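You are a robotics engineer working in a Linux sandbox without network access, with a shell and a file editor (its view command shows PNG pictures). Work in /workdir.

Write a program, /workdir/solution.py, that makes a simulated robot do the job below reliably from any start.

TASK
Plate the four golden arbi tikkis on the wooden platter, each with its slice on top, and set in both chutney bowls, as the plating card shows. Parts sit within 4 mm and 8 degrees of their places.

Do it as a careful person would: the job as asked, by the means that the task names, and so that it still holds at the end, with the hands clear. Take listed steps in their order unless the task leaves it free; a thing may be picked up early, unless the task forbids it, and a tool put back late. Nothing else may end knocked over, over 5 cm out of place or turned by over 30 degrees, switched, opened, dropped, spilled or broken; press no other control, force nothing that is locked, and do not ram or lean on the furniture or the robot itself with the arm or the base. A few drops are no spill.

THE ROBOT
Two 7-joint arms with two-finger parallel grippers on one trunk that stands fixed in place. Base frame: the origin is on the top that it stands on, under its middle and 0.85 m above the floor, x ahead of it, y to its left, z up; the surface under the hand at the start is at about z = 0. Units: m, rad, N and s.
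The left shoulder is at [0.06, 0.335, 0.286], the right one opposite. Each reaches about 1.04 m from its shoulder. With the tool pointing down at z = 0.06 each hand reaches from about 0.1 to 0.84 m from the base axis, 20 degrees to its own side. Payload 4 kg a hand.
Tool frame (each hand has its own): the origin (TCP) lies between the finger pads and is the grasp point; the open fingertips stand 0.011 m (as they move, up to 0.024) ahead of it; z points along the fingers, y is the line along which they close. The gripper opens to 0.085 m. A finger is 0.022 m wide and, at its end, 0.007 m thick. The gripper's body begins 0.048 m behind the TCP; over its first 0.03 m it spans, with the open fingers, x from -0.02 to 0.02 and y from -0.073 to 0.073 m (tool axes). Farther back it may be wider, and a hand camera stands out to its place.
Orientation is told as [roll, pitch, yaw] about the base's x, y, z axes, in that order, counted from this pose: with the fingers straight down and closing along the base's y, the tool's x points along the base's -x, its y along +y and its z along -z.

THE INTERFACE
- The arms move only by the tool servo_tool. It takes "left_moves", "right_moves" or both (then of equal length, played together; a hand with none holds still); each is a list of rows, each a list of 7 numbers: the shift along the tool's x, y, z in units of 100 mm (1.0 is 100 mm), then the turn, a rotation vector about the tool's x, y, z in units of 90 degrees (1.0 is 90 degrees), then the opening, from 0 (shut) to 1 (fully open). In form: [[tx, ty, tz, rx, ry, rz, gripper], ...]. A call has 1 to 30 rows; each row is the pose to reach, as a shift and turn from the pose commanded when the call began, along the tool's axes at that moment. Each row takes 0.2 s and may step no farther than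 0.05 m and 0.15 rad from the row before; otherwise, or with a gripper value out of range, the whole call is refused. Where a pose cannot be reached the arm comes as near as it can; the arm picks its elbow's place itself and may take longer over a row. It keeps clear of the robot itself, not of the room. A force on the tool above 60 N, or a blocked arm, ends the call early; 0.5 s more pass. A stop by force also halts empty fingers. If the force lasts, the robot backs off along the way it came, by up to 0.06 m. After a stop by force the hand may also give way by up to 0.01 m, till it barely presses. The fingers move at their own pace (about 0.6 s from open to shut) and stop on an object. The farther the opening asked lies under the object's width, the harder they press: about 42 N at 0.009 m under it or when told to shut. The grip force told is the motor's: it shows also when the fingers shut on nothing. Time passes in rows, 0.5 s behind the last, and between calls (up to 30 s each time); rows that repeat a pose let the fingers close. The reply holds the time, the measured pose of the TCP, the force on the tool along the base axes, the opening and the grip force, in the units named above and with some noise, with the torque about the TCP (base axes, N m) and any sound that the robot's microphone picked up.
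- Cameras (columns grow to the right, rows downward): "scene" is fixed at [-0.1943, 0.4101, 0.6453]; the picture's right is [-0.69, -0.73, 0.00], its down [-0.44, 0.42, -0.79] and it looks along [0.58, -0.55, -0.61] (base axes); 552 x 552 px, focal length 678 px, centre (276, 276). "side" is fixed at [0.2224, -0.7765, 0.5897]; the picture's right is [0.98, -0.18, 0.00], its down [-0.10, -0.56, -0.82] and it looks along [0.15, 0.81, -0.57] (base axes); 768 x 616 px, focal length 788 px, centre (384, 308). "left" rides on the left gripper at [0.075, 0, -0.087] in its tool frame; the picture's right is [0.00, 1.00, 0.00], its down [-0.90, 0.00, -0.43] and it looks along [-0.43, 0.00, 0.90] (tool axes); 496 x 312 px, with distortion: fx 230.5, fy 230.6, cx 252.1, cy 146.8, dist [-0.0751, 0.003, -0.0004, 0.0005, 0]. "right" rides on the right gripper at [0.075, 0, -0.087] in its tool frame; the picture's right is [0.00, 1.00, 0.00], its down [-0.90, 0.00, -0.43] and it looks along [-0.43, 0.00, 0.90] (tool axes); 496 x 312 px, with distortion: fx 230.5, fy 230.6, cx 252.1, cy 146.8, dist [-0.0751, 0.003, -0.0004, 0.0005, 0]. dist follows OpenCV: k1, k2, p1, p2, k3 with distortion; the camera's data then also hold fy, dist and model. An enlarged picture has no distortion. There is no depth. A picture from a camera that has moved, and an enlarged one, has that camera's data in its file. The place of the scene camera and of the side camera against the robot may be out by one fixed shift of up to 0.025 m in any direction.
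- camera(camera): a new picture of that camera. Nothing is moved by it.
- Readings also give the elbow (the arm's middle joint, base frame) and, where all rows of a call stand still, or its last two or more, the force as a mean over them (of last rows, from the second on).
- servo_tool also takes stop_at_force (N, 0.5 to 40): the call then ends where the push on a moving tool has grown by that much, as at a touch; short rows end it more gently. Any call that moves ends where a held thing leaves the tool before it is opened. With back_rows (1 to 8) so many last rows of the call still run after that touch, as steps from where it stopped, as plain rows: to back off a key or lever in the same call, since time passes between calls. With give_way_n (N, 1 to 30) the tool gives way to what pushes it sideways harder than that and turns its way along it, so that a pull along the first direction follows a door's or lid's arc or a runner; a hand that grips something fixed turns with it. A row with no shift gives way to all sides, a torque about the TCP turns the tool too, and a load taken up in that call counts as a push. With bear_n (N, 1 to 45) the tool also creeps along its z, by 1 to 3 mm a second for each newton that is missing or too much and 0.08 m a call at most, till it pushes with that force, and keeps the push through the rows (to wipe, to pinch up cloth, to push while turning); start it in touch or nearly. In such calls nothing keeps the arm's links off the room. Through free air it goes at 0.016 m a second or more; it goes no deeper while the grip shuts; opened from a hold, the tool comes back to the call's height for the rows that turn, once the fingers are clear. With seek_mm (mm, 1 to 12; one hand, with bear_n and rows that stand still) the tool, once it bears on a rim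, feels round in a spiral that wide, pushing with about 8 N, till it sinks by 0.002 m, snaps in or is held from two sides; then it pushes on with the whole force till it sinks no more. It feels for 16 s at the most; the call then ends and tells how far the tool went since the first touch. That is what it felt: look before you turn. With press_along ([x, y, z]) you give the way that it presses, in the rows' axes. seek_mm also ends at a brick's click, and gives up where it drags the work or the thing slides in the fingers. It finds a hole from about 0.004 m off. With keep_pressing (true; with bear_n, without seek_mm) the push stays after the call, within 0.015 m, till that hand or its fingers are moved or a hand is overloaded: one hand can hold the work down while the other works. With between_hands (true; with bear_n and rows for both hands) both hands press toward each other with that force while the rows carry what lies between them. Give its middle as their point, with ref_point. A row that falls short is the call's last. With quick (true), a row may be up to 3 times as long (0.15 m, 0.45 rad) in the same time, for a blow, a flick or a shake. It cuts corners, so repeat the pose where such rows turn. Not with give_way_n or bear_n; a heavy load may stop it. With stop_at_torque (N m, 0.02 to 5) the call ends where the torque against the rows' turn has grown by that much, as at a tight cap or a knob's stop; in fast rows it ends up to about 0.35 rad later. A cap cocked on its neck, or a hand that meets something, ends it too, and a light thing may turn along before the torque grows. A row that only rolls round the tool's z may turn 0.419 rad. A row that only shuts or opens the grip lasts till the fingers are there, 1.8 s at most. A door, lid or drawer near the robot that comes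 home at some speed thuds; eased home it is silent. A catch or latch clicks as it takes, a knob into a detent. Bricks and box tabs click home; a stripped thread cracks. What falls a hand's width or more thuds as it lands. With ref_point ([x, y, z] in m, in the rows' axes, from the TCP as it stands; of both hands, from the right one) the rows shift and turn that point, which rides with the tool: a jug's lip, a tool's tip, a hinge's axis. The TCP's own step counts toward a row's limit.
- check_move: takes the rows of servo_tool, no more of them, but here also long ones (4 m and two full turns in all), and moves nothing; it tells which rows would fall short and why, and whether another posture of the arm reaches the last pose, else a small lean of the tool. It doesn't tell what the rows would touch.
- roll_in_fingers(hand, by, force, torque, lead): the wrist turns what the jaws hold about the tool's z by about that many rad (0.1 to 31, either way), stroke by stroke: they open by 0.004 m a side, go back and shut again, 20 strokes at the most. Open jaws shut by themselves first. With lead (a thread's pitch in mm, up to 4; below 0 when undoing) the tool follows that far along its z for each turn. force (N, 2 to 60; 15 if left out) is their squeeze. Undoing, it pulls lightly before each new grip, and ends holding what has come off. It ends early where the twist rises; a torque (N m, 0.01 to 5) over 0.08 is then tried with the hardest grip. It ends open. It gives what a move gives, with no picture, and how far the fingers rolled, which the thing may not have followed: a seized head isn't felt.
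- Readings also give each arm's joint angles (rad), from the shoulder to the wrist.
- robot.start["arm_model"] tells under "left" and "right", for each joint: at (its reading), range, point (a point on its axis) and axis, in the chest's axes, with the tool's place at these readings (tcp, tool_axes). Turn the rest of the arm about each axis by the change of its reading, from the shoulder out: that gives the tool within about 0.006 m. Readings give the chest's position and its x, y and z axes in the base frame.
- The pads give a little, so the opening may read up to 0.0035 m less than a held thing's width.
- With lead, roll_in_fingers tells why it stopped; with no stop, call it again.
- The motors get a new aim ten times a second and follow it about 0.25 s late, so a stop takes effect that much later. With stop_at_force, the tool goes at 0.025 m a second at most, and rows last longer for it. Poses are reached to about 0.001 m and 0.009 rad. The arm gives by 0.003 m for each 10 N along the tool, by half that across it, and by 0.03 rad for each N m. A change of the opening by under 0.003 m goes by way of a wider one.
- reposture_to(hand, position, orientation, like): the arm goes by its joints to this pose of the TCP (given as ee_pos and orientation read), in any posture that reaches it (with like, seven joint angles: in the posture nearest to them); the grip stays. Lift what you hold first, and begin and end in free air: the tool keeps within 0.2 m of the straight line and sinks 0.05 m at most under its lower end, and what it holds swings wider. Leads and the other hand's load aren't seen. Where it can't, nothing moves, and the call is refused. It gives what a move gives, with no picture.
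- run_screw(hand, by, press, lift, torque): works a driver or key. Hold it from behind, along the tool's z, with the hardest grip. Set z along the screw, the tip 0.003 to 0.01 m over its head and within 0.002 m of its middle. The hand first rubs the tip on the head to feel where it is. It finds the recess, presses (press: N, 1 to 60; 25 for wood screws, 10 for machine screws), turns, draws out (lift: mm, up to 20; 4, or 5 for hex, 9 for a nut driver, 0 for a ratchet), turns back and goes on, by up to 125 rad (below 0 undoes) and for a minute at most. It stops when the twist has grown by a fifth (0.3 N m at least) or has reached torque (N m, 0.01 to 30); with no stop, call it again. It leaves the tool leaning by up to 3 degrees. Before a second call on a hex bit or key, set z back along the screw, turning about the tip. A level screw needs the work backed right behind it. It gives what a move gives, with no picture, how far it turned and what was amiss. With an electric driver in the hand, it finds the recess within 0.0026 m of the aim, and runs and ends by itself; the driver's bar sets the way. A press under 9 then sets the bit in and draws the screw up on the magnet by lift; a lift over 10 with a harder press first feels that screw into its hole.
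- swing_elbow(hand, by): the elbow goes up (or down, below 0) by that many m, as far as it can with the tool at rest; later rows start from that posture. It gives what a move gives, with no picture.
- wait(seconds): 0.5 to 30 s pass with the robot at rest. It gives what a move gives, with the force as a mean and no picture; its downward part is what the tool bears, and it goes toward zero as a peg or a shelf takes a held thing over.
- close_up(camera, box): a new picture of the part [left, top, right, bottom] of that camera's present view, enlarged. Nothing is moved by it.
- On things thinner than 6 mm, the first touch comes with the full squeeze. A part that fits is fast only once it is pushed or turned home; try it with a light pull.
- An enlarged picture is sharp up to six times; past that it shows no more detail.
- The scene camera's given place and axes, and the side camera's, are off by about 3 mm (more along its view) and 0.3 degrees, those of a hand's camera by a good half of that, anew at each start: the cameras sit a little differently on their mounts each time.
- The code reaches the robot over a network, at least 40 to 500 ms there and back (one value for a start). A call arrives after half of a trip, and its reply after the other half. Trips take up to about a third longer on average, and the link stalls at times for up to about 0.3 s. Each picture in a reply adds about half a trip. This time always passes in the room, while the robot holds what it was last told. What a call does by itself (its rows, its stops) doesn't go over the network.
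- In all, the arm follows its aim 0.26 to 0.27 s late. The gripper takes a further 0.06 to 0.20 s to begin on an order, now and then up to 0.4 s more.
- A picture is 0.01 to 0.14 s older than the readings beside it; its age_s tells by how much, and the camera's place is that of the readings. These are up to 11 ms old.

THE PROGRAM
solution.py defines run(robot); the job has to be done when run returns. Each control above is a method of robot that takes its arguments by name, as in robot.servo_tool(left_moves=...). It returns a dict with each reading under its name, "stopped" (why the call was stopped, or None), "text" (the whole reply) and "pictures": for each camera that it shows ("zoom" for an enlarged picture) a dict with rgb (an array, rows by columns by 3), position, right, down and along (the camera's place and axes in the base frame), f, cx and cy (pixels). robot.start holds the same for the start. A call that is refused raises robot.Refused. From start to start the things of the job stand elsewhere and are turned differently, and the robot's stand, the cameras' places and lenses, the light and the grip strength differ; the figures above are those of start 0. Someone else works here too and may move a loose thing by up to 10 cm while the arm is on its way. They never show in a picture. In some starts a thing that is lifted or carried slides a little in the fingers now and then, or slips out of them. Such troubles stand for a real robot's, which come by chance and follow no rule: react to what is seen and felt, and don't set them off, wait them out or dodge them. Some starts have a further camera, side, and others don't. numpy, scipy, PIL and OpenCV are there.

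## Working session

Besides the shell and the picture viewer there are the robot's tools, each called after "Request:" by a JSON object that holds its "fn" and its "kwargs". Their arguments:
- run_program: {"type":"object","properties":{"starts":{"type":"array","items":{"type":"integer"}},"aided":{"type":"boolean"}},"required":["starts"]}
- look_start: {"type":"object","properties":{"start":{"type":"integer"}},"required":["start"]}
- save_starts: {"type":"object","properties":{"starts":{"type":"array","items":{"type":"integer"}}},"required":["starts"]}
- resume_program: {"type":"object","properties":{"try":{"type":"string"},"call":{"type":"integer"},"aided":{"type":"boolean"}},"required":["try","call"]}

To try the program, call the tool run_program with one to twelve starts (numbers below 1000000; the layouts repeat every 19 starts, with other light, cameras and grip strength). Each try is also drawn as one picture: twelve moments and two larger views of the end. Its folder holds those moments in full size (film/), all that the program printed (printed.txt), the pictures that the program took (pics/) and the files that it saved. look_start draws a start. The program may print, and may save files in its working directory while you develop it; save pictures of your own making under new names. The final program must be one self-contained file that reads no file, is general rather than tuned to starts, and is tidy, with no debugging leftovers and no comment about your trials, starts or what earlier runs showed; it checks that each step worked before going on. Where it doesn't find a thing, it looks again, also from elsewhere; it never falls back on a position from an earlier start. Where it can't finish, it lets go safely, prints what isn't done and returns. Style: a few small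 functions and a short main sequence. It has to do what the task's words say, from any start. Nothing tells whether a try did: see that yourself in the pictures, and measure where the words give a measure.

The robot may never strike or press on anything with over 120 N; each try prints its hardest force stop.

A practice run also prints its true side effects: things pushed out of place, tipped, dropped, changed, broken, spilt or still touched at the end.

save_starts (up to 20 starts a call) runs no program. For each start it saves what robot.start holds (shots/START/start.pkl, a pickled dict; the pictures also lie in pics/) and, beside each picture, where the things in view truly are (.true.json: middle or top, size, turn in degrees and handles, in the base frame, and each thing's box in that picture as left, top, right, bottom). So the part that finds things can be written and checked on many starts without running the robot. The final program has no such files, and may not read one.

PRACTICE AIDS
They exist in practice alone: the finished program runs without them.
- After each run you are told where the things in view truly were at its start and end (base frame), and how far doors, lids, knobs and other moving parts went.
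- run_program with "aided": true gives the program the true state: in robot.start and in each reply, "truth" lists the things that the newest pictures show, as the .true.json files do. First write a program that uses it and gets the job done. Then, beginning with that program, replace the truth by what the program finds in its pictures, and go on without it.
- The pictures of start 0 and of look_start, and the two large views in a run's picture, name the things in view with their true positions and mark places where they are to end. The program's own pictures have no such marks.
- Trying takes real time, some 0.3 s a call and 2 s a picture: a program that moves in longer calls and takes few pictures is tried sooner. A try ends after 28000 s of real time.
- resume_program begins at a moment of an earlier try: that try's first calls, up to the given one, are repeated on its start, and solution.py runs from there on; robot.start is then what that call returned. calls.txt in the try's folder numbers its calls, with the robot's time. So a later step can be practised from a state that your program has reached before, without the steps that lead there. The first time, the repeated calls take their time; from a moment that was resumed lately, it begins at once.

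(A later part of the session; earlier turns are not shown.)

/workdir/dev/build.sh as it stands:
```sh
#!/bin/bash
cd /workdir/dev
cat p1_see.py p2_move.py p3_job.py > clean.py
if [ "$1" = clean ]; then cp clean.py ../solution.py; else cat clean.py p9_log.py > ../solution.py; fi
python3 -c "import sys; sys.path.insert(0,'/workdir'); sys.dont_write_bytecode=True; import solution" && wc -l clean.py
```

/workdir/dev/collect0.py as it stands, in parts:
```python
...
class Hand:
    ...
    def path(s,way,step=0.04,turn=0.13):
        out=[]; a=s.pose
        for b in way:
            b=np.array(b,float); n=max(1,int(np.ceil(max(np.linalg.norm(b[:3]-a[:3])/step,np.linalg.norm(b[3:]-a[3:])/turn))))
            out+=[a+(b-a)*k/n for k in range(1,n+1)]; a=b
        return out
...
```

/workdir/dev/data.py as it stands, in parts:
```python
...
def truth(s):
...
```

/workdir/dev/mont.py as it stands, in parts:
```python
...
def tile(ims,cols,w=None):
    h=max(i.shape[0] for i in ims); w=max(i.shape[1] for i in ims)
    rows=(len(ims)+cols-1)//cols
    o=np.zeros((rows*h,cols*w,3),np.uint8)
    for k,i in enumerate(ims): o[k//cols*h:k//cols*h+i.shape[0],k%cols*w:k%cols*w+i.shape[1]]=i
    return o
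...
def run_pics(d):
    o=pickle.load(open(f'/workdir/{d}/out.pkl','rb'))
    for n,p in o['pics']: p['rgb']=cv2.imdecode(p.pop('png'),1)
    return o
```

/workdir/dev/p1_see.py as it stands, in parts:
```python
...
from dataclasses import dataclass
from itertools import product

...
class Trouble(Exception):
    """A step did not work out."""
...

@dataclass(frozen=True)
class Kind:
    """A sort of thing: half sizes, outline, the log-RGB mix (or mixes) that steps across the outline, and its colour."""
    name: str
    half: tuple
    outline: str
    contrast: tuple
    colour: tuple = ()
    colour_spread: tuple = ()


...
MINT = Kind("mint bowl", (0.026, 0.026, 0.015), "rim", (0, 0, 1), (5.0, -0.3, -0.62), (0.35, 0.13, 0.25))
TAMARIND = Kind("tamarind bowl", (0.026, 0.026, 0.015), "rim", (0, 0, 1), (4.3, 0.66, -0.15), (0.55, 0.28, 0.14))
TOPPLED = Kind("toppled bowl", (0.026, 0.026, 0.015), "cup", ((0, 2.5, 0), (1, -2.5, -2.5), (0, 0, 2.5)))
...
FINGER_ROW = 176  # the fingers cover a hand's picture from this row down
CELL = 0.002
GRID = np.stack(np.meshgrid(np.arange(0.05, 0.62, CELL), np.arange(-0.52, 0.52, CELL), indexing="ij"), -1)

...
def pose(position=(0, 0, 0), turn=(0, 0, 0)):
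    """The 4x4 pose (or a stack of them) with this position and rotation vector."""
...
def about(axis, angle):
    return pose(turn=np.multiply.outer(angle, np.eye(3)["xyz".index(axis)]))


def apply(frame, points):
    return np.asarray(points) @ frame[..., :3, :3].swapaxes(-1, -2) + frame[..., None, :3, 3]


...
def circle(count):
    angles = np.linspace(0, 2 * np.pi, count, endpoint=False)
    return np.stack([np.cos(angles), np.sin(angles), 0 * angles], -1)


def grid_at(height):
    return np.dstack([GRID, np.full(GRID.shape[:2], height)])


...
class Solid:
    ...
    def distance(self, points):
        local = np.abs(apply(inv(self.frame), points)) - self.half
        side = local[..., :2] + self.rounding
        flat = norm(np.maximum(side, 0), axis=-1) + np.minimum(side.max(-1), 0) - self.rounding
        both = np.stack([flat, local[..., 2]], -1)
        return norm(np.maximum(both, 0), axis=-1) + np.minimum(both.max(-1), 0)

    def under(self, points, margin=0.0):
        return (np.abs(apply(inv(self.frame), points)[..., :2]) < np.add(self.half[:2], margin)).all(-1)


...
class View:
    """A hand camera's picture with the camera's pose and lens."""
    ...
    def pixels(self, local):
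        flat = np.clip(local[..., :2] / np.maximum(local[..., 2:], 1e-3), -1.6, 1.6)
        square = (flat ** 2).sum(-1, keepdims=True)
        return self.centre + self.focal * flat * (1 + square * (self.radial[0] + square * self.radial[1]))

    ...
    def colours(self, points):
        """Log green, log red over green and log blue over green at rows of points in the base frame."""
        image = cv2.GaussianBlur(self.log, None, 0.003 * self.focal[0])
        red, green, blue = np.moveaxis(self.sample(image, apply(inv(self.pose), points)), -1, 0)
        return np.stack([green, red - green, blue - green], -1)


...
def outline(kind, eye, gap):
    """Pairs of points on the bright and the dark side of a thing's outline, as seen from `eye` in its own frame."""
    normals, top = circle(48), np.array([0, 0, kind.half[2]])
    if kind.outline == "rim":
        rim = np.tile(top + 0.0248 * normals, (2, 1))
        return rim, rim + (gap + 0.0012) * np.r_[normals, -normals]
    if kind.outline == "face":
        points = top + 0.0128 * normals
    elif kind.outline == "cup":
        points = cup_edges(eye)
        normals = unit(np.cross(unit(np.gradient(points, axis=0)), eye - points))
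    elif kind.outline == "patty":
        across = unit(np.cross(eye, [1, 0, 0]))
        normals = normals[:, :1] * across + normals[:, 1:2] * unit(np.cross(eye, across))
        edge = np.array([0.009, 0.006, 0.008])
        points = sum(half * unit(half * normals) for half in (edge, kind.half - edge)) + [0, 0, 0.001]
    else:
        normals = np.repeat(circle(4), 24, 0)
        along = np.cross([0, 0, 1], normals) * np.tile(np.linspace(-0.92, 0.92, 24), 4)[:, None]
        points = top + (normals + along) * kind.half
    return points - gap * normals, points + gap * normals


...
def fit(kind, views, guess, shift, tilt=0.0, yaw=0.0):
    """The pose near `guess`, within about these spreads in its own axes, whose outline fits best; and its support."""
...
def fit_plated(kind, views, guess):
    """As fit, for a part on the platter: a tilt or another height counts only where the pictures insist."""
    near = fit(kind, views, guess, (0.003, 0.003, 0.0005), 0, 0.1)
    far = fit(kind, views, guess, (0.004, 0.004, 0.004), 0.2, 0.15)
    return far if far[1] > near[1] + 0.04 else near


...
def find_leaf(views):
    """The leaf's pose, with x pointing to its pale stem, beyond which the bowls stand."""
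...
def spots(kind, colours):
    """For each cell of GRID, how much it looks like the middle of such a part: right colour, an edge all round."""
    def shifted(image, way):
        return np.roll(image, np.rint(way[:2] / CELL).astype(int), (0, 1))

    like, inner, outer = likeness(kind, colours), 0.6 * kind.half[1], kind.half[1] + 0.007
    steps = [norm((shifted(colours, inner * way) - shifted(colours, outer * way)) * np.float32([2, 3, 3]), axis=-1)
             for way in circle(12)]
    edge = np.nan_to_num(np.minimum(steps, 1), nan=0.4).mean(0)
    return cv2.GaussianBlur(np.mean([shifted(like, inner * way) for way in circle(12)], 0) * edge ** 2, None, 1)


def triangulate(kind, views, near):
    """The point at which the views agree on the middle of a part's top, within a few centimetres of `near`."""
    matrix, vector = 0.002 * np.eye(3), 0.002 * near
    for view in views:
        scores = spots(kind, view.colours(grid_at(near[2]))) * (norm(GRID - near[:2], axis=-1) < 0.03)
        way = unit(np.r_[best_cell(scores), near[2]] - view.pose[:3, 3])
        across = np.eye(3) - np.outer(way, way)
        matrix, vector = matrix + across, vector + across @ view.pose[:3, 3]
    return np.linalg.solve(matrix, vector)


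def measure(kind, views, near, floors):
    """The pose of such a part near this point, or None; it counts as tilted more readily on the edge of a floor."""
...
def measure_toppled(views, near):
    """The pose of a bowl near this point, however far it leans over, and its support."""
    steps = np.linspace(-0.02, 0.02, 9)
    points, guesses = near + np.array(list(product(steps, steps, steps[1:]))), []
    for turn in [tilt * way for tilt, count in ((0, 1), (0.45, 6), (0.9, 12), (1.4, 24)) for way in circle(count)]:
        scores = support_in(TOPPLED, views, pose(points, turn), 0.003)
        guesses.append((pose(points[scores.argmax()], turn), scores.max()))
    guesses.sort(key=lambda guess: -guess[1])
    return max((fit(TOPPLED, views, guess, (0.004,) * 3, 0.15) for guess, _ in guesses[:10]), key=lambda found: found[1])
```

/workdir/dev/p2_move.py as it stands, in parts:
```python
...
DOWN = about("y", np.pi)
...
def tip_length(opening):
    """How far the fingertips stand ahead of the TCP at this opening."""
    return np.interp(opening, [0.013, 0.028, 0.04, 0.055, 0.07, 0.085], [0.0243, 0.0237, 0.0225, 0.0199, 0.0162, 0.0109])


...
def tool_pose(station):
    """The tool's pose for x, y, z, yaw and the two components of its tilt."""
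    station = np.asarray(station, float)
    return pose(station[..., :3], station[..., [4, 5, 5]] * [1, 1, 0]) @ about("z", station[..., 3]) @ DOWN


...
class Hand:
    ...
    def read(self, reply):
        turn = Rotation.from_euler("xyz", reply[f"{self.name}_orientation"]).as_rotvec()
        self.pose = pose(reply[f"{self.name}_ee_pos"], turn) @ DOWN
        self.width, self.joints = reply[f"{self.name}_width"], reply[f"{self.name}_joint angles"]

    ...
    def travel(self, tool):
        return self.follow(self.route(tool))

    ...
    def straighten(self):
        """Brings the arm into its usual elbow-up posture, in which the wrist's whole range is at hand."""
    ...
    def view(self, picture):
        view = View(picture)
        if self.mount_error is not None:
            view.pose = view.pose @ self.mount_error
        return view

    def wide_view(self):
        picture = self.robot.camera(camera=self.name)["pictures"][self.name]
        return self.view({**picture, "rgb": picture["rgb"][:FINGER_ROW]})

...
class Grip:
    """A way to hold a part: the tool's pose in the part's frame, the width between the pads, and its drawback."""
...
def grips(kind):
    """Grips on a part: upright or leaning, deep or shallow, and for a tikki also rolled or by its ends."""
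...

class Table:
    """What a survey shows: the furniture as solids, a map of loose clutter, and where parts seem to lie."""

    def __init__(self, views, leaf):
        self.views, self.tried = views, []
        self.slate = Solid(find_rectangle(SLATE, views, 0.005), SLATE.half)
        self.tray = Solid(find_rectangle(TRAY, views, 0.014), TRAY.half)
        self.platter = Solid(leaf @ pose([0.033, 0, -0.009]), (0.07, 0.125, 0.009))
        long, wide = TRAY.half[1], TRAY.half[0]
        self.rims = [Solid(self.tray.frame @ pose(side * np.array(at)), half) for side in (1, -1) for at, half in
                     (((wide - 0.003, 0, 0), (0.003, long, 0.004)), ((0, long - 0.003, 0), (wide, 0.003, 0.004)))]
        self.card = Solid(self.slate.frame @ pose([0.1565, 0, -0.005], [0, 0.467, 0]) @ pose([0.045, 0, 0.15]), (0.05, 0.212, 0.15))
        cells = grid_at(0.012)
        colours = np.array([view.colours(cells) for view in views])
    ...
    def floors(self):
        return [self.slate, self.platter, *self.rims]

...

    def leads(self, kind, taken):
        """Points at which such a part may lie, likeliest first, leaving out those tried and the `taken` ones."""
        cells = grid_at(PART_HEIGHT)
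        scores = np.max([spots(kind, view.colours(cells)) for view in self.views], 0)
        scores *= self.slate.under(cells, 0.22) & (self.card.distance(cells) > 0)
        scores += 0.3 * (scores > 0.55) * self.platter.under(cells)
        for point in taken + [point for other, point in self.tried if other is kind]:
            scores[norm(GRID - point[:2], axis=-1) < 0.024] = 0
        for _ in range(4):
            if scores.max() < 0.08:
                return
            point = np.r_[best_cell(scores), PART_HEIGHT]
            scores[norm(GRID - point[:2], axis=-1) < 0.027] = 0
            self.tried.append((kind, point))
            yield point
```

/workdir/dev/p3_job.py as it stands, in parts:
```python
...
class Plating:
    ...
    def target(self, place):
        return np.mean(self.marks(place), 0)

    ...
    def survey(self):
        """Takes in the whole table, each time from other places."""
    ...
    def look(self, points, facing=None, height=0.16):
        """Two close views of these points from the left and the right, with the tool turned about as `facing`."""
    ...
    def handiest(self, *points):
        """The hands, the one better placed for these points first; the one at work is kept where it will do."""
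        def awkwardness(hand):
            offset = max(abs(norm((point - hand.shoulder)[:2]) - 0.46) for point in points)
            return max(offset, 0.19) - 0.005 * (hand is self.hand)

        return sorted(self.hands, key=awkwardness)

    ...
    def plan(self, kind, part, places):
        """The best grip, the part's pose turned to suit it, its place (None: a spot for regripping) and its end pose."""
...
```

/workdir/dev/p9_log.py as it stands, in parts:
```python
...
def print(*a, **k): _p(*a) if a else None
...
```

```bash
cd /workdir/dev; cat p3_job.py; cat p9_log.py; cat lay.py
```

```text
# ---------------------------------------------------------------- the job

class Plating:
    """The job's state: the hand at work, the platter's leaf, and what stands on the platter."""

    def __init__(self, robot):
        self.hands = [Hand(robot, name) for name in ("left", "right")]
        self.hand, self.leaf, self.table, self.surveys = self.hands[0], None, None, 0
        self.served = {}  # place -> the pose of the part put there
        self.good = set()  # the places whose parts were seen to sit right
        self.stray = None  # (kind, point) of a part to be taken up again
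        self.carried = None  # (kind, grip, former pose) of the part in the fingers

    def use(self, hand):
        self.hands[1 - self.hands.index(hand)].park()
        self.hand = hand
        hand.straighten()

    def open_places(self):
        """The places of the card's first step that is not done yet."""
        missing = [place for place in PLACES if place not in self.served]
        return [place for place in missing if place.kind is missing[0].kind]

    def marks(self, place):
        """The poses that a part must be near to: its place and, for a slice, the top of the tikki as it lies."""
        marks = [self.leaf @ pose(place.at)]
        below = Place(TIKKI, (*place.at[:2], TIKKI.half[2]))
        if below != place and below in self.served:
            marks.append(pose([*(self.served[below] - marks[0])[:2, 3], 0]) @ marks[0])
        return marks

    def target(self, place):
        return np.mean(self.marks(place), 0)

    def plated(self):
        return [Solid(part, place.kind.half, place.kind.half[1]) for place, part in self.served.items()]

    def survey(self):
        """Takes in the whole table, each time from other places."""
        views, side, y = [], self.hand.side, 0.15 - 0.05 * (self.surveys % 3)
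        self.surveys += 1
        for x, way, pitch in ((0.3, 1, 0.44), (0.4, 1, 0), (0.4, -1, 0), (0.3, -1, 0.44)):
            self.hand.travel(tool_pose([x, side * way * y, 0.26, 0, 0, pitch]))
            views.append(self.hand.wide_view())
        self.leaf = find_leaf(views)
        self.table = Table(views, self.leaf)
        if self.hand.mount_error is None:
            self.calibrate()
            for view in views:
                view.pose = view.pose @ self.hand.mount_error
            self.leaf = find_leaf(views)
            self.table = Table(views, self.leaf)

    def look(self, points, facing=None, height=0.16):
        """Two close views of these points from the left and the right, with the tool turned about as `facing`."""
        pair = np.array([about("x", -0.15 * side) @ pose([0.025, 0.05 * side, height]) @ DOWN for side in (1, -1)])
        turns = np.array([about("z", yaw) @ about("y", pitch) for yaw in np.arange(24) * np.pi / 12 for pitch in (0, 0.3, -0.3)])
        options = (pose(points.mean(0)) @ turns)[:, None] @ pair
        if facing is None:
            costs = 0.2 * angle_between(options[:, 0], self.hand.pose)
        else:
            costs = 1.5 * np.min([angle_between(turns, way) for way in facing], 0)
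            costs += 0.05 * angle_between(options[:, 0], self.hand.pose)
        costs += 1 - turns[:, 2, 2] ** 10 + self.table.crowding(options, hand_points(FULL_OPENING, 0.011), []).sum(1)
        views = []
        for tool in options[self.hand.choose(options, costs)]:
            self.hand.travel(tool)
            views.append(self.hand.close_view(points))
        return views

    def look_at_platter(self, turns=(0, np.pi)):
        corners = apply(self.leaf, list(product((-0.048, 0.105), (-0.135, 0.135), [0.01])))
        return self.look(corners, self.leaf @ about("z", np.array(turns)), 0.18)

    def calibrate(self):
        views = self.look_at_platter([0]) + self.look_at_platter([np.pi])
        if min(fit(LEAF, [view], self.leaf, (0.005, 0.005, 0.003), 0, 0.03)[1] for view in views) < 0.4:
            raise Trouble("the platter is not where it was")
        self.hand.mount_error = fit_mount(views, self.leaf)

    def locate_platter(self):
        """Measures the platter anew and returns the views of it."""
        views = self.look_at_platter()
        leaf, support = fit(LEAF, views, self.leaf, (0.004, 0.004, 0.001), 0, 0.03)
        if support < 0.45:
            raise Trouble("the platter is not where it was")
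        self.leaf = leaf
        return views

    def inspect(self, strict):
        """Checks every part on the platter against the card. The first that is off is to be taken up again."""
        views = self.locate_platter()
        for place in [place for place in PLACES if place in self.served]:
            marks = self.marks(place)
            part, support = fit_plated(place.kind, views, marks[0])
            error = max(*(norm((part - mark)[:3, 3]) for mark in marks), angle_between(part, marks[0]) / 35)
            self.served[place] = part
            if support > 0.4 and error < (0.0025 if strict and place not in self.good else 0.0034):
                self.good.add(place)
            elif self.stray is None:
                self.good.discard(place)
                del self.served[place]
                self.stray = place.kind, part[:3, 3]
                if support <= 0.4:
                    self.survey()

    def leads(self, kind):
        if self.stray and self.stray[0] is kind:
            point, self.stray = self.stray[1], None
            yield point + [0, 0, 0.005]
        for again in (False, True):
            if again:
                self.survey()
            yield from self.table.leads(kind, [part[:3, 3] for place, part in self.served.items() if place.kind is kind])

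    def handiest(self, *points):
        """The hands, the one better placed for these points first; the one at work is kept where it will do."""
        def awkwardness(hand):
            offset = max(abs(norm((point - hand.shoulder)[:2]) - 0.46) for point in points)
            return max(offset, 0.19) - 0.005 * (hand is self.hand)

        return sorted(self.hands, key=awkwardness)

    def find(self, places):
        """Finds a part of these places' kind and a hand for it, and returns the plan for moving it."""
        kind = places[0].kind
        for point in self.leads(kind):
            for hand in self.handiest(point, self.target(places[0])[:3, 3]):
                try:
                    self.use(hand)
                    if hand.mount_error is None:
                        self.calibrate()
                        self.locate_platter()
                    part = measure(kind, self.look(point + 0.05 * circle(8)), point, self.table.floors())
                    if part is None:
                        break
                    return self.plan(kind, part, places)
                except OutOfReach:
                    continue
        raise Trouble(f"no {kind.name} was found within reach")

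    def plan(self, kind, part, places):
        """The best grip, the part's pose turned to suit it, its place (None: a spot for regripping) and its end pose."""
        self.table.clear(kind, part)
        targets = np.array([*map(self.target, places), pose([*self.table.free_spot(), 2 * SLATE.half[2] + kind.half[2]])])
        drawbacks = [abs(place.at[1]) + 5 * min(norm((target - part)[:2, 3]), 0.05) for place, target in zip(places, targets)]
        spins = about("z", np.arange(0, 2 * np.pi, np.pi if kind is TIKKI else np.pi / 12))
        starts, ends = part @ spins, (targets[:, None] @ spins).reshape(-1, 4, 4)
        ways, options, costs = list(grips(kind)), [], []
        for grip in ways:
            picks, puts, tip = starts @ grip.tool, ends @ grip.tool, tip_length(grip.width)
            options.append(np.stack(np.broadcast_arrays(picks[:, None], puts[None]), 2))
            costs.append(grip.cost + np.repeat(drawbacks + [1.8], len(spins))
                         + self.table.crowding(picks, hand_points(grip.width + 0.012, tip), self.plated())[:, None]
                         + self.table.crowding(puts, hand_points(grip.width + 0.008, tip), self.plated()))
        options, costs = np.array(options), np.array(costs)
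        twists = self.hand.posture(options)[3]
        costs += 0.05 * (np.abs(twists[..., 0] - self.hand.posture(self.hand.pose)[3]) + np.abs(twists[..., 1] - twists[..., 0]))
        way, start, end = np.unravel_index(self.hand.choose(options.reshape(-1, 2, 4, 4), costs.ravel()), costs.shape)
        return ways[way], starts[start], [*places, None][end // len(spins)], ends[end]

    def serve(self, places):
        """Takes a part of these places' kind to one of them, or to a free spot on the slate for a better grip."""
        kind = places[0].kind
        grip, part, place, end = self.find(places)
        self.pick(kind, part, grip)
        if place:
            self.plate(place, inv(self.target(place)) @ end)
        else:
            self.lower(end)
            self.stray = kind, end[:3, 3]
        self.carried = None
        self.hand.let_go()

    def pick(self, kind, part, grip):
        hand = self.hand
        hand.opening = grip.width + 0.013
        arrived = hand.travel(part @ grip.tool @ pose([0, 0, -0.07]))
        part, support = fit(kind, [hand.close_view(part[:3, 3] + 0.04 * circle(8))], part, (0.002, 0.002, 0.0002), 0, 0.05)
        if arrived and support < 0.4:
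            raise Trouble(f"the {kind.name} is no longer where it was")
        tool = part @ grip.tool
        if arrived:
            hand.creep(tool[:3, 3], -tool[:3, 2], (0.035, 0.022, 0.015, 0.006, 0))
        if norm((hand.pose - tool)[:3, 3]) < 0.003:
            hand.grip(grip.width - (BOWL_SQUEEZE if kind.outline == "rim" else FOOD_SQUEEZE))
        if not hand.holds(grip.width):
            hand.shunned.append(tool)
            raise Trouble(f"the fingers did not get hold of the {kind.name}")
        self.carried = kind, Grip(inv(part) @ hand.pose, grip.width, grip.cost), part

    def lower(self, end):
        """Lowers the carried part to this pose till it touches; True if it then rests at about the right height."""
        hand, (kind, grip, _) = self.hand, self.carried
        if not (hand.travel(raised(end @ grip.tool)) and hand.holds(grip.width)):
            return False
        held = hand.pose @ inv(grip.tool)
        seen, support = fit_held(kind, hand.close_view(held[:3, 3] + 0.036 * circle(8)), held)
        tool = end @ inv(seen if support > 0.3 else held) @ hand.pose
        hand.travel(raised(tool))
        touched = not hand.creep(tool[:3, 3], np.array([0, 0, 1]), (0.02, 0.012, 0.007, 0.0035, -0.005))
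        return touched and hand.holds(grip.width) and abs(hand.pose[2, 3] - tool[2, 3]) < 0.005

    def plate(self, place, spin):
        """Lowers the carried part onto its place, measuring the platter anew where there is doubt."""
        kind, grip, _ = self.carried
        self.hand.travel(raised(self.target(place) @ spin @ grip.tool))
        for doubt in (fit(LEAF, [self.hand.wide_view()], self.leaf, (0.001, 0.001, 0.001))[1] < 0.15, True):
            if not self.hand.holds(grip.width):
                raise Trouble(f"the {kind.name} left the fingers")
            if doubt:
                self.locate_platter()
            if self.lower(self.target(place) @ spin):
                self.served[place] = self.target(place)
                return
        raise Trouble(f"the {kind.name} does not come to rest in its place")

    def empty_hand(self):
        """Frees the hand after a setback; a part that it still holds goes back to where it was taken from."""
        if self.carried and self.hand.holds(self.carried[1].width):
            self.lower(self.carried[2])
        self.carried = None
        self.hand.let_go()


def run(robot):
    job, fresh, setbacks = Plating(robot), True, 0
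    for move in range(40):
        try:
            job.use(job.hand)
            if fresh:
                job.survey()
                fresh = False
            job.inspect(strict=move < 20)
            if not job.open_places():
                break
            job.serve(job.open_places())
            setbacks = 0
        except (Trouble, robot.Refused) as trouble:
            print(f"Setback: {trouble}.")
            job.empty_hand()
            fresh, setbacks = True, setbacks + 1
            if setbacks > 4:
                break
    job.hand.park()
    missing = [place.kind.name for place in PLACES if place not in job.good]
    print(f"Not done: {', '.join(missing)}." if missing else "All parts are plated.")


# ================= development logging (not part of the final program)
import pickle, time, traceback
np.set_printoptions(precision=1, suppress=True, linewidth=200)
_run = run; _L = dict(t=0, pics=[], truth={}, calls=0)
def _six(T): return np.r_[T[:3, 3] * 1000, np.degrees(Rotation.from_matrix(T[:3, :3]).as_rotvec())]
_E = []; _F = open('log.txt', 'w')
def _p(*a):
    line = ' '.join([f"[{_L['t']:.0f}s #{_L['calls']}]", *map(str, a)]); _F.write(line + '\n'); _F.flush()
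    if any(w in line for w in ('plated.', 'Not done', 'STOPPED', 'SHORT', 'REFUSED', 'STRAY', '10 good', 'real', 'None', 'Setback')): _print(line[:40 if 'good' in line else 130])
_print = print
def print(*a, **k): _p(*a) if a else None
class _Robot:
    def __init__(s, r):
        s.r = r; s.start = dict(r.start); s.Refused = r.Refused
        if 'left' not in (s.start.get('pictures') or {}) or 'right' not in s.start['pictures'] or 'left_ee_pos' not in s.start:
            s.start = dict(r.wait(seconds=0.5)); s.start['pictures'] = {h: r.camera(camera=h)['pictures'][h] for h in ('left', 'right')}
    def __getattr__(s, n):
        def call(**kw):
            try: rep = getattr(s.r, n)(**kw)
            except s.r.Refused as e: _p('REFUSED', n, e); raise
            _L['calls'] += 1; _L['t'] = rep.get('t', _L['t']); _L['rep'] = rep
            if rep.get('stopped') and 'as much as was asked' not in rep['stopped']: _p('STOPPED', rep['stopped'][:150])
            if n == 'check_move' and 'fall short' in rep['text']: _p('  check:', rep['text'][:110].replace('\n', ' '))
            if n == 'reposture_to': _p('reposture', kw['hand'], np.array(rep[kw['hand'] + '_joint angles']))
            for k, p in (rep.get('pictures') or {}).items():
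                q = dict(p); q['png'] = cv2.imencode('.jpg', q.pop('rgb'), [cv2.IMWRITE_JPEG_QUALITY, 96])[1]
                q.update(lay=_L.get('lay'), truth=rep.get('truth'), call=_L['calls'], hand=kw['camera'], ctx=[f.name for f in traceback.extract_stack() if f.name in ('survey', 'calibrate', 'locate_platter', 'find', 'pick', 'plate', 'lower', 'inspect', '_lay', 'look')])
                _L['pics'].append(([c for c in q['ctx'] if c != 'look'][-1], q))
            if rep.get('truth'): _L['truth'] = rep['truth']
            return rep
        return call
def _true(T):
    if not _L['truth']: return ''
    t = min(_L['truth'], key=lambda t: norm(T[:3, 3] - t['centre']))
    return f"| true {t['name'][:9]} err {(T[:3, 3] - t['centre']) * 1000} yaw {t.get('yaw')} tilt {t.get('tilt')}"
def _wrap(owner, name, after, before=None):
    f = owner[name] if isinstance(owner, dict) else getattr(owner, name)
    def g(*a, **k):
        if before: before(*a, **k)
        r = f(*a, **k); after(r, *a, **k); return r
    owner.__setitem__(name, g) if isinstance(owner, dict) else setattr(owner, name, g)
def _caller(): return [f.name for f in traceback.extract_stack() if not f.name.startswith(('_', '<')) and f.name != 'g'][-1]
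_G = globals()
_wrap(_G, 'fit_mount', lambda r, *a: _p('mount', _six(r)))
_wrap(_G, 'measure', lambda r, k, v, near, f: _p('measure', k.name, near * 1000, None if r is None else f'{_six(r)} {_true(r)}'))
_wrap(_G, 'fit', lambda r, k, v, g, *a: (_caller() in ('pick', 'plate') or _caller() == 'locate_platter' and (r[1] < 0.6 or norm((r[0] - g)[:3, 3]) > 0.0015)) and _p('  ' + _caller(), 'fit', _six(inv(g) @ r[0]), round(float(r[1]), 2)))
_I = []
_wrap(_G, 'fit_held', lambda r, k, v, g: _p('  in hand', _six(inv(g) @ r[0]), round(float(r[1]), 2), _true(r[0])))
_wrap(_G, 'fit_plated', lambda r, k, v, g: _I.append((norm((inv(g) @ r[0])[:3, 3]), f'{k.name[:3]}{_six(inv(g) @ r[0])}{r[1]:.2f}')))
def _insp(r, s, **k): _p('inspect', len(s.good), 'good;', ' '.join(t for _, t in (_I if len(s.good) == 10 or s.stray else sorted(_I)[-1:])), 'STRAY' if s.stray else ''); _I.clear()
_wrap(Plating, 'inspect', _insp)
_wrap(Plating, 'survey', lambda r, s: (_p('survey', s.hand.name, 'leaf', _six(s.leaf), 'slate', _six(s.table.slate.frame)[:2], 'tray', _six(s.table.tray.frame)[:2]), _L.setdefault('clutter', s.table.clutter.copy())))
_wrap(Plating, 'plan', lambda r, s, k, part, pl: _p('  plan', s.hand.name, 'grip', _six(r[0].tool @ DOWN), 'cost', round(r[0].cost, 2), 'total', round(_L['cost'], 2), 'place', r[2] and r[2].at[1], 'pick', np.degrees(s.hand.station(r[1] @ r[0].tool)[3:]), 'put', np.degrees(s.hand.station(r[3] @ r[0].tool)[3:])))
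_wrap(Hand, 'choose', lambda r, s, o, c: _L.update(cost=float(c[r] + s.strain(o[r]).sum())))
_wrap(Hand, 'creep', lambda r, s, t, w, d: _p('  creep', 'free' if r else 'touch', (s.pose[:3, 3] - t) * 1000, 'F', np.array(_L['rep'][s.name + '_wrist_force'])))
_wrap(Hand, 'grip', lambda r, s, o: o < s.width + 0.0 - 0.0001 and _p('  grip', round(o * 1000, 1), '->', round(s.width * 1000, 1), _L['rep'][s.name + '_gripper_force']))
_wrap(Hand, 'travel', lambda r, s, t: r or _p('SHORT', _caller(), s.name, s.station() * 1000, s.station(t) * 1000, np.array(s.joints)))
def run(robot):
    t0 = time.time()
    try: _run(_Robot(robot))
    finally:
        _p('real', round(time.time() - t0), 'cpu', round(time.process_time()))
        pickle.dump(dict(pics=_L['pics'], clutter=_L.get('clutter')), open('out.pkl', 'wb'))
        T = {}
        for n, q in _L['pics'][-2:]:
            for t in q.get('truth') or []: T[t['name'], tuple(np.round(t['centre'], 2))] = t
        P = [t for t in T.values() if t['name'] == 'wooden platter']
        if P:
            leaf = pose([*P[0]['centre'][:2], 0.028], [0, 0, np.radians(P[0]['yaw'] + 90)]) @ pose([-0.0333, 0, 0]); out = []
            for pl in PLACES:
                c = [t for t in T.values() if pl.kind.name[:4] in t['name'] and 'burnt' not in t['name']]
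                if not c: out.append(pl.kind.name[:3] + ' ?'); continue
                w = (leaf @ pose(pl.at))[:3, 3]; t = min(c, key=lambda t: norm(t['centre'] - w))
                out.append(f"{pl.kind.name[:3]} {norm(t['centre'] - w) * 1000:.1f}" + (f"/y{(t['yaw'] - P[0]['yaw']) % 180 - 90:.0f}" if pl.kind is TIKKI else '') + (f"/t{t['tilt']}" if t.get('tilt', 0) > 1 else ''))
            _print('TRUE', ' '.join(out))

_run_job = _run
def _lay(robot):
    job = Plating(robot); job.use(job.hand); job.survey(); job.locate_platter(); hand = job.hand
    rng = np.random.default_rng(int(abs(hand.mount_error[0, 3]) * 1e7)); kind = MINT if rng.random() < 0.5 else TAMARIND
    point = next(job.leads(kind)); part = measure(kind, job.look(point + 0.05 * circle(8)), point, job.table.floors()); job.table.clear(kind, part)
    def side(lean): return Grip(pose([0, 0, 0.012], [0, lean, 0]) @ pose([0, 0, tip_length(0.052) - 0.011]) @ DOWN, 0.052, 0)
    spins = about("z", np.arange(24) * np.pi / 12); pts = hand_points(0.064, 0.02)
    g = side(0.8); starts = part @ spins; ends = pose([*job.table.free_spot(), 0.0335]) @ spins @ about("y", -1.41)
    opt = np.stack(np.broadcast_arrays((starts @ g.tool)[:, None], (ends @ g.tool)[None]), 2)
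    c = job.table.crowding(starts @ g.tool, pts, [])[:, None] + job.table.crowding(ends @ g.tool, pts, [])
    i, j = np.unravel_index(hand.choose(opt.reshape(-1, 2, 4, 4), c.ravel()), c.shape)
    job.pick(kind, starts[i], g); end = ends[j]
    def down(end, g):
        tool = end @ g.tool; hand.travel(raised(tool)); hand.creep(tool[:3, 3], np.array([0, 0, 1]), (0.02, 0.007, -0.012)); got = hand.pose @ inv(g.tool); hand.let_go(); return got
    end = down(end, g); g = side(1.41); S = job.table.slate.frame[:3, 3]; L = job.leaf; T = job.table.tray.frame[:3, 3]
    spots_ = [apply(L, [[0, 0.05, 0.0235]])[0], apply(L, [[0.068, 0, 0.0235]])[0], S + [-0.19, -0.1, 0.0185], [*T[:2] + [0, -0.035], 0.0375], S + [0.035, -0.02, 0.0285], S + [-0.03, -0.275, 0.0185], [*part[:2, 3] + [0.01, 0.01], part[2, 3] + 0.0085], apply(L, [[0.03, -0.06, 0.0235]])[0], S + [0.0, -0.19, 0.0285]]
    for n, nxt in enumerate(spots_ + [None]):
        _L['lay'] = end; job.surveys = 0; job.survey()
        p = end[:3, 3] + [*rng.normal(0, 0.007, 2), 0]
        job.look(p + 0.05 * circle(8))
        t = [t for t in _L['truth'] if kind.name[:4] in t['name']]
        _print('lay', n, _six(end)[:3], t and (t[0]['centre'], t[0]['tilt']))
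        if nxt is None: break
        if t: end = pose(t[0]['centre'] - end[:3, 3]) @ end
        hand.opening = 0.075; tool = end @ g.tool
        try:
            if hand.strain(tool) > 1: end = end @ about("z", np.pi); g = side(-g_lean(g)); tool = end @ about("z", 0) @ g.tool
            hand.travel(tool @ pose([0, 0, -0.07])); hand.close_view(end[:3, 3] + 0.04 * circle(8))
            hand.creep(tool[:3, 3], -tool[:3, 2], (0.03, 0.01, 0)); hand.grip(0.041)
            if not hand.holds(0.052): _print('lost'); break
            lean = g_lean(g); ends = pose(nxt) @ spins @ about("y", -lean)
            k = hand.choose((ends @ g.tool)[:, None], job.table.crowding(ends @ g.tool, pts, []) + rng.random(24) * 2)
            end = down(ends[k], g)
        except Trouble as e: _print(e); break
def g_lean(g): return np.arctan2(-g.tool[0, 2], -g.tool[2, 2])
_run = _lay
```

```bash
cd /workdir/dev; cat ev_top.py; echo ------; cat ev_top2.py; echo ------; cat ev_lead.py; echo -----; cat data.py; echo ----; cat mont.py; ls /workdir/runs; nproc
```

```text
import sys,re,time; from mont import *
import clean as S
from clean import *
np.set_printoptions(precision=1,suppress=True,linewidth=200)
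def mount(r):
    v=np.array(re.search(r'mount \[(.*?)\]',open(f'/workdir/runs/{r}/log.txt').read()).group(1).split(),float); return pose(v[:3]/1000,np.radians(v[3:]))
def cases():
    for r in ('019_start3','019_start12','019_start13'):
        o=run_pics('runs/'+r); M=mount(r); first=[]; cur=[]; looks=[]
        def V(p,cut=False):
            v=View({**p,'rgb':p['rgb'][:FINGER_ROW]} if cut else p); v.pose=v.pose@M; return v
        for n,p in o['pics']:
            if n=='survey':
                (first if p['lay'] is None else cur).append(V(p,True)); looks=[]
            elif n=='_lay' and p['lay'] is not None:
                looks.append(V(p))
                if len(looks)==2:
                    t=[t for t in p['truth'] if t['name'][:4]=='mint']
                    if t: yield r,p['call'],first,cur[-4:],list(looks),t[0],p['lay']
if __name__=='__main__':
  rng=np.random.default_rng(0)
  for r,c,first,cur,looks,t,lay in cases():
    near=np.r_[t['centre'][:2]+rng.normal(0,0.008,2),0.037]; t0=time.time()
    T,s=measure_toppled(looks,near); t1=time.time()-t0
    m=measure(MINT,looks,near*[1,1,0]+[0,0,0.024+0.015],[])
    print(r[9:],c,'true tilt',t['tilt'],'| tilt',np.degrees(np.arccos(T[2,2])).round(),'err',(T[:3,3]-t['centre'])*1000,'axis err',np.degrees(np.arccos(T[:3,2]@lay[:3,2])).round(),round(s,2),f'{t1:.1f}s','| measure',None if m is None else (np.degrees(np.arccos(m[2,2])).round(),(m[:3,3]-t['centre'])*1000),flush=True)
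------
from ev_top import *
def novelty(new,old):
    cells=grid_at(0.03); W=np.float32([2,3,3])
    before=np.array([v.colours(cells) for v in old])
    ch=[np.fmin.reduce(norm((v.colours(cells)-before)*W,axis=-1)) for v in new]
    ch=np.minimum(ch,1)
    import warnings; warnings.simplefilter('ignore')
    return cv2.GaussianBlur(np.nan_to_num(np.nanmean(ch,0)),None,6)
ims=[]
for r,c,first,cur,looks,t,lay in cases():
    n=novelty(cur,first); ims.append(np.uint8(np.dstack([n[::2,::2]]*3)*255)); pk=[]
    for k in range(4):
        p=best_cell(n); pk.append((p,n.max())); n=n*(norm(GRID-p,axis=-1)>0.04)
    k=int(np.argmin([norm(p-t['centre'][:2]) for p,_ in pk])); near=np.r_[pk[k][0],0.03]; t0=time.time()
    T,s=measure_toppled(looks,near); t1=time.time()-t0
    print(r[9:],c,'rank',k,np.array([100*v for _,v in pk]).astype(int),(pk[k][0]-t['centre'][:2])*1000,'tilt',t['tilt'],np.degrees(np.arccos(T[2,2])).round(),'err',(T[:3,3]-t['centre'])*1000,round(s,2),f'{t1:.1f}s',flush=True)
cv2.imwrite('/workdir/v/s.png',tile(ims,6))
------
import glob,os
from ev_top import *
from data import truth
def surveys(r):
    o=run_pics('runs/'+r); vs=[View({**p,'rgb':p['rgb'][:FINGER_ROW]}) for n,p in o['pics'] if n=='survey']
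    return [vs[i:i+4] for i in range(0,len(vs)-3,4)]
NAME={TIKKI:'golden',CUCUMBER:'cucum',ONION:'onion',MINT:'mint',TAMARIND:'tamar'}
if __name__=='__main__':
  for r in sorted(os.path.basename(d) for d in glob.glob('/workdir/runs/01[3789]_*')):
    s=int(r.split('start')[1]); views=surveys(r)[0]; T=Table(views,find_leaf(views)); cells=grid_at(PART_HEIGHT); out=r[4:]
    for k in (TIKKI,CUCUMBER,ONION,MINT,TAMARIND):
        sc=np.max([spots(k,v.colours(cells)) for v in views],0)*(T.slate.under(cells,0.22)&(T.card.distance(cells)>0))
        tr=[]
        for t in truth(s):
            if NAME[k] in t['name']: m=norm(GRID-t['centre'][:2],axis=-1); tr.append(sc[m<0.02].max()); sc=sc*(m>0.035)
        p=best_cell(sc); on=T.slate.under(cells)&~T.platter.under(cells,0.01)
        out+=f" | {k.name[:3]} {min(tr):.2f} f{sc.max():.2f} fs{(sc*on).max():.2f}"
    print(out,flush=True)
-----
import sys,json,glob,os,pickle
sys.path.insert(0,'/workdir/dev')
from mont import *
KIND={'golden tikki':'tikki','cucumber slice':'cucumber','onion slice':'onion','mint chutney bowl':'mint','tamarind chutney bowl':'tamarind'}
_t={}
def truth(s):
    s%=19
    if s not in _t:
        T={}
        for f in [g for k in (s,s+19,s+38) for g in glob.glob(f'/workdir/shots/{k}/pics/*.true.json')]:
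            j=json.load(open(f))
            for t in j['things']: T[(t['name'],tuple(np.round(t['centre'],2)))]=t
        _t[s]=list(T.values())
    return _t[s]
def wide_pics():
    out=[]
    for s in range(59):
        d=load(s)
        for h in('left','right'): out.append((s,h,d['pictures'][h]))
    for r in sorted(glob.glob('/workdir/runs/00[69]_start*')):
        s=int(r.split('start')[1])
        out+=[(s,'survey',p) for n,p in run_pics(r[9:])['pics'] if n=='survey']
    return out
def slate_of(s):
    c=[t for t in truth(s) if t['name']=='plating card'][0]['centre']; return [c[0]-0.253,c[1],0.005]
----
import pickle,cv2,numpy as np,sys
def load(s): return pickle.load(open(f'/workdir/shots/{s}/start.pkl','rb'))
def tile(ims,cols,w=None):
    h=max(i.shape[0] for i in ims); w=max(i.shape[1] for i in ims)
    rows=(len(ims)+cols-1)//cols
    o=np.zeros((rows*h,cols*w,3),np.uint8)
    for k,i in enumerate(ims): o[k//cols*h:k//cols*h+i.shape[0],k%cols*w:k%cols*w+i.shape[1]]=i
    return o
if __name__=='__main__':
  for g in range(0,19,6):
    ims=[]
    for s in range(g,min(19,g+6)):
        d=load(s); im=d['pictures']['scene']['rgb'].copy(); cv2.putText(im,str(s),(5,25),0,1,(255,0,255),2); ims.append(im)
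    cv2.imwrite(f'v/scene{g}.png',tile(ims,3)[...,::-1])
def run_pics(d):
    o=pickle.load(open(f'/workdir/{d}/out.pkl','rb'))
    for n,p in o['pics']: p['rgb']=cv2.imdecode(p.pop('png'),1)
    return o
002_start0
003_start0
004_start0
005_start0
005_start2
006_start0
006_start2
007_start1
008_start1
009_start10
009_start14
009_start15
009_start18
009_start7
009_start9
012_start1
013_start0
013_start15
014_start0
015_start0
016_start0
017_start0
017_start17
017_start9
018_start21
018_start23
018_start26
018_start29
018_start33
018_start37
019_start12
019_start13
019_start3
2
```

```bash
cd /workdir/dev && cp -r /workdir/dev /workdir/dev_bak3 && python3 - <<'EOF'
import re
def sub(f, a, b):
    s=open(f).read(); assert s.count(a)==1,(f,a,s.count(a)); open(f,'w').write(s.replace(a,b))
f='p1_see.py'
sub(f,'from itertools import product','from itertools import cycle, product')
sub(f,'''

@dataclass(frozen=True)
class Place:''','''BOWLS = (MINT, TAMARIND, TOPPLED)


@dataclass(frozen=True)
class Place:''')
sub(f,'''        rim = np.tile(top + 0.0248 * normals, (2, 1))
        return rim, rim + (gap + 0.0012) * np.r_[normals, -normals]''','''        rim = top + 0.0248 * np.r_[normals[::2], normals]
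        return rim, rim + (gap + 0.0012) * np.r_[normals[::2], -normals]''')
sub(f,'''def triangulate(kind''','''def changes(views, earlier):
    """For each cell of GRID, how unlike these views are to all the earlier ones, up to 1."""
    now, then = (np.array([view.colours(grid_at(0.03)) for view in group]) for group in (views, earlier))
    now += np.nanmedian(then, (0, 1, 2)) - np.nanmedian(now, (0, 1, 2))
    unlike = np.minimum(np.fmin.reduce(norm((now[:, None] - then) * COLOUR_WEIGHTS, axis=-1), 1), 1)
    return cv2.GaussianBlur(np.nansum(unlike, 0) / np.maximum(np.isfinite(unlike).sum(0), 1), None, 6)


def triangulate(kind''')
sub(f,'* np.float32([2, 3, 3]), axis=-1)','* COLOUR_WEIGHTS, axis=-1)')
sub(f,'CELL = 0.002\n','COLOUR_WEIGHTS = np.float32([2, 3, 3])\nCELL = 0.002\n')
sub(f,'''    """The pose of a bowl near this point, however far it leans over, and its support."""''','''    """The pose of a bowl that lies on its side near this point, or None."""''')
sub(f,'''    return max((fit(TOPPLED, views, guess, (0.004,) * 3, 0.15) for guess, _ in guesses[:10]), key=lambda found: found[1])''',
'''    fits = [fit(TOPPLED, views, guess, (0.004, 0.004, 0.004), 0.15) for guess, _ in guesses[:10]]
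    bowl, support = max(fits, key=lambda found: found[1])
    return bowl if support > 0.45 and bowl[2, 2] < 0.65 else None''')

f='p2_move.py'
sub(f,'''class Table:
    """What a survey shows: the furniture as solids, a map of loose clutter, and where parts seem to lie."""

    def __init__(self, views, leaf):
        self.views, self.tried = views, []
''','''def side_grips():
    """Grips across the rim of a bowl that lies on its side."""
    width = 2 * TOPPLED.half[1]
    for lean, flip in product((-1.1, -1.4), (0, np.pi)):
        tool = pose([0, 0, 0.012], [0, lean, 0]) @ pose([0, 0, tip_length(width) - 0.011], [0, 0, flip])
        yield Grip(tool @ DOWN, width, 0.0)


class Table:
    """What a survey shows: the furniture as solids, a map of loose clutter, and where parts seem to lie."""

    def __init__(self, views, leaf, earlier):
        self.views, self.tried = views, []
        self.first_views = earlier.first_views if earlier else views
        self.changes = changes(views, self.first_views)
''')
sub(f,'''        scores *= self.slate.under(cells, 0.22) & (self.card.distance(cells) > 0)
        scores += 0.3 * (scores > 0.55) * self.platter.under(cells)
''','''        scores += np.where(self.platter.under(cells), 0.3 * (scores > 0.55), 0.15 * (scores > 0.3) * self.slate.under(cells))
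        if kind in BOWLS:
            scores = np.maximum(scores, 0.5 * self.changes)
        scores *= self.slate.under(cells, 0.22) & (self.card.distance(cells) > 0)
''')
sub(f,'for _ in range(4):\n            if scores','for _ in range(6):\n            if scores')
sub(f,'''    def leads(self, kind, taken):''','''    def has_changed(self, point):
        return self.changes[norm(GRID - point[:2], axis=-1) < 0.015].max() > 0.35

    def leads(self, kind, taken):''')

f='p3_job.py'
sub(f,'''class Plating:
''','''@dataclass
class Lead:
    """A point at which the top of a part may be, and the part's pose if that is known already."""
    kind: Kind
    point: np.ndarray
    part: np.ndarray = None


class Plating:
''')
sub(f,'''        self.hand, self.leaf, self.table, self.surveys = self.hands[0], None, None, 0
''','''        self.hand, self.leaf, self.table = self.hands[0], None, None
        self.other_spans = cycle((0.1, 0.05))
''')
sub(f,'''        self.stray = None  # (kind, point) of a part to be taken up again''','''        self.stray = None  # the lead to a part that is to be taken up again''')
sub(f,'''    def survey(self):
        """Takes in the whole table, each time from other places."""
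        views, side, y = [], self.hand.side, 0.15 - 0.05 * (self.surveys % 3)
        self.surveys += 1
        for x, way, pitch in ((0.3, 1, 0.44), (0.4, 1, 0), (0.4, -1, 0), (0.3, -1, 0.44)):
            self.hand.travel(tool_pose([x, side * way * y, 0.26, 0, 0, pitch]))
            views.append(self.hand.wide_view())
        self.leaf = find_leaf(views)
        self.table = Table(views, self.leaf)
''','''    def survey(self, span=0.15):
        """Takes in the whole table from four places, this far to the left and the right."""
        views = []
        for x, way, pitch in ((0.3, 1, 0.44), (0.4, 1, 0), (0.4, -1, 0), (0.3, -1, 0.44)):
            self.hand.straighten()
            self.hand.travel(tool_pose([x, self.hand.side * way * span, 0.26, 0, 0, pitch]))
            views.append(self.hand.wide_view())
        self.leaf = find_leaf(views)
        self.table = Table(views, self.leaf, self.table)
''')
sub(f,'''            self.leaf = find_leaf(views)
            self.table = Table(views, self.leaf)
''','''            self.leaf = find_leaf(views)
            self.table = Table(views, self.leaf, self.table)
''')
sub(f,'''place not in self.good else 0.0034):''','''place not in self.good else 0.0033):''')
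sub(f,'''                self.stray = place.kind, part[:3, 3]
                if support <= 0.4:
                    self.survey()

    def leads(self, kind):
        if self.stray and self.stray[0] is kind:
            point, self.stray = self.stray[1], None
            yield point + [0, 0, 0.005]
        for again in (False, True):
            if again:
                self.survey()
            yield from self.table.leads(kind, [part[:3, 3] for place, part in self.served.items() if place.kind is kind])
''','''                self.stray = Lead(place.kind, part[:3, 3] + [0, 0, 0.005], part if support > 0.4 else None)
                if support <= 0.4:
                    raise Trouble(f"the {place.kind.name} is not in its place")

    def leads(self, kind):
        """Leads to such a part: a stray one, those of the last survey, and those of a survey from elsewhere."""
        if self.stray and self.stray.kind is kind:
            lead, self.stray = self.stray, None
            yield lead
        taken = [part[:3, 3] for place, part in self.served.items() if place.kind is kind]
        for again in (False, True):
            if again:
                self.survey(next(self.other_spans))
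            yield from (Lead(kind, point) for point in self.table.leads(kind, taken))
''')
sub(f,'''    def find(self, places):
        """Finds a part of these places' kind and a hand for it, and returns the plan for moving it."""
        kind = places[0].kind
        for point in self.leads(kind):
            for hand in self.handiest(point, self.target(places[0])[:3, 3]):
''','''    def examine(self, lead):
        """Looks closely at a lead. Returns the kind of part that lies there and its pose (None if there is none)."""
        ring = lead.point + 0.05 * circle(8)
        views = self.look(ring)
        part = measure(lead.kind, views, lead.point, self.table.floors())
        if part is None and lead.part is None and lead.kind in BOWLS and self.table.has_changed(lead.point):
            views += self.look(ring, [self.hand.pose @ DOWN @ about("z", np.pi)])
            return TOPPLED, measure_toppled(views, lead.point + [0, 0, 0.006])
        return lead.kind, lead.part if part is None else part

    def find(self, places):
        """Finds a part for these places and a hand for it. Returns its kind and the plan for moving it."""
        for lead in self.leads(places[0].kind):
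            for hand in self.handiest(lead.point, self.target(places[0])[:3, 3]):
''')
sub(f,'''                    part = measure(kind, self.look(point + 0.05 * circle(8)), point, self.table.floors())
                    if part is None:
                        break
                    return self.plan(kind, part, places)
                except OutOfReach:
                    continue
        raise Trouble(f"no {kind.name} was found within reach")
''','''                    kind, part = self.examine(lead)
                    if part is None:
                        break
                    return kind, self.plan(kind, part, [place for place in places if place.kind is kind])
                except OutOfReach:
                    continue
        raise Trouble(f"no {places[0].kind.name} was found within reach")
''')
sub(f,'''        ways, options, costs = list(grips(kind)), [], []
''','''        ways, options, costs = list(side_grips() if kind is TOPPLED else grips(kind)), [], []
        if kind is TOPPLED:  # set down on its foot's edge, from where it rights itself
            ends = pose([0, 0, 0.009]) @ ends @ about("y", 0.55)
''')
sub(f,'''        kind = places[0].kind
        grip, part, place, end = self.find(places)
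''','''        kind, (grip, part, place, end) = self.find(places)
''')
sub(f,'''            self.stray = kind, end[:3, 3]
''','''            self.stray = Lead(places[0].kind, end[:3, 3] + [0, 0, 0.005])
''')
sub(f,'if kind.outline == "rim" else FOOD','if kind in BOWLS else FOOD')
EOF
./build.sh; python3 - <<'EOF'
import sys; sys.path.insert(0,'/workdir/dev')
from data import *
import collections
for s in (0,3,5):
    print(collections.Counter(t['name'] for t in truth(s)))
EOF
```

```text
893 clean.py
Counter({'golden tikki': 4, 'cucumber slice': 2, 'onion slice': 2, 'wooden platter': 1, 'mint chutney bowl': 1, 'tamarind chutney bowl': 1, 'curled dried red chilli': 1, 'small black clay pot': 1, 'smallest raw taro slice': 1, 'raw taro slice': 1, 'plating card': 1, 'long dried red chilli': 1, 'coriander powder cup': 1, 'burnt tikki': 1})
Counter({'golden tikki': 4, 'cucumber slice': 2, 'onion slice': 2, 'wooden platter': 1, 'mint chutney bowl': 1, 'tamarind chutney bowl': 1, 'plating card': 1, 'curled dried red chilli': 1, 'small black clay pot': 1, 'coriander powder cup': 1, 'burnt tikki': 1, 'long dried red chilli': 1, 'smallest raw taro slice': 1, 'wire spider skimmer': 1})
Counter({'golden tikki': 4, 'cucumber slice': 2, 'onion slice': 2, 'wooden platter': 1, 'mint chutney bowl': 1, 'tamarind chutney bowl': 1, 'plating card': 1, 'burnt tikki': 1, 'draining tray': 1, 'curled dried red chilli': 1, 'smallest raw taro slice': 1, 'coriander powder cup': 1, 'red chilli powder cup': 1})
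```

```bash
cd /workdir/dev && cat > ev_rim.py <<'EOF'
import glob,os,warnings
from ev_top import *
new=S.outline
def old(kind,eye,gap):
    if kind.outline!='rim': return new(kind,eye,gap)
    normals, top = circle(48), np.array([0, 0, kind.half[2]])
    rim = np.tile(top + 0.0248 * normals, (2, 1)); return rim, rim + (gap + 0.0012) * np.r_[normals, -normals]
res={}
for r in sorted(os.path.basename(d) for d in glob.glob('/workdir/runs/01[78]_*')):
    o=run_pics('runs/'+r); M={}; ms=re.findall(r'mount \[(.*?)\]',open(f'/workdir/runs/{r}/log.txt').read())
    for n,p in o['pics']:
        if n=='calibrate' and p['hand'] not in M:
            v=np.array(ms[len(M)].split(),float); M[p['hand']]=pose(v[:3]/1000,np.radians(v[3:]))
    def V(p): v=View(p); v.pose=v.pose@M[p['hand']]; return v
    P=o['pics']; i=0; nl=0
    while i<len(P)-1:
        n,p=P[i]
        if n in('find','locate_platter') and P[i+1][0]==n:
            vs=[V(p),V(P[i+1][1])]; i+=1; nl+=n=='locate_platter'
            if n=='locate_platter' and nl not in (3,4,9): i+=1; continue
            for t in p['truth']:
                k=MINT if 'mint' in t['name'] else TAMARIND if 'tamar' in t['name'] else None
                if k is None: continue
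                c=np.array(t['centre']); px=vs[0].pixels(apply(inv(vs[0].pose),[c]))[0]; h,w=vs[0].log.shape[:2]
                if n=='find' and norm(px/[w,h]-0.5)>0.2: continue
                if n=='locate_platter' and c[2]<0.033: continue
                for nm,f in(('old',old),('new',new)):
                    S.outline=f
                    T,s=fit(k,vs,pose(c+[.001,-.001,.001]),(0.003,0.003,0.004),0,0) if n=='find' else fit_plated(k,vs,pose(c+[.001,-.001,0]))
                    res.setdefault((n,nm),[]).append(np.r_[(T[:3,3]-c)*1000,s*100])
        i+=1
for k,v in res.items():
    v=np.array(v); print(k,len(v),'mean',v.mean(0),'sd',v.std(0),'max xy',norm(v[:,:2],axis=1).max().round(1),'min s',v[:,3].min().round())
EOF
export MALLOC_TRIM_THRESHOLD_=1000000000 MALLOC_MMAP_THRESHOLD_=1000000000; time python3 ev_rim.py
```

```text
('find', 'old') 19 mean [-0.3 -0.2 -1.2 65.2] sd [ 0.8  1.   1.5 12.5] max xy 3.2 min s 27.0
('find', 'new') 19 mean [-0.3 -0.2 -1.2 67.5] sd [ 0.8  1.   1.5 12.4] max xy 3.1 min s 31.0
('locate_platter', 'old') 50 mean [ 0.3 -0.3 -0.1 62.2] sd [ 0.6  0.9  0.4 10. ] max xy 2.8 min s 0.0
('locate_platter', 'new') 50 mean [ 0.1 -0.3 -0.1 66.1] sd [1.4 1.  0.4 9.8] max xy 9.5 min s 4.0
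real	1m47.210s
user	1m46.235s
sys	0m1.116s
```

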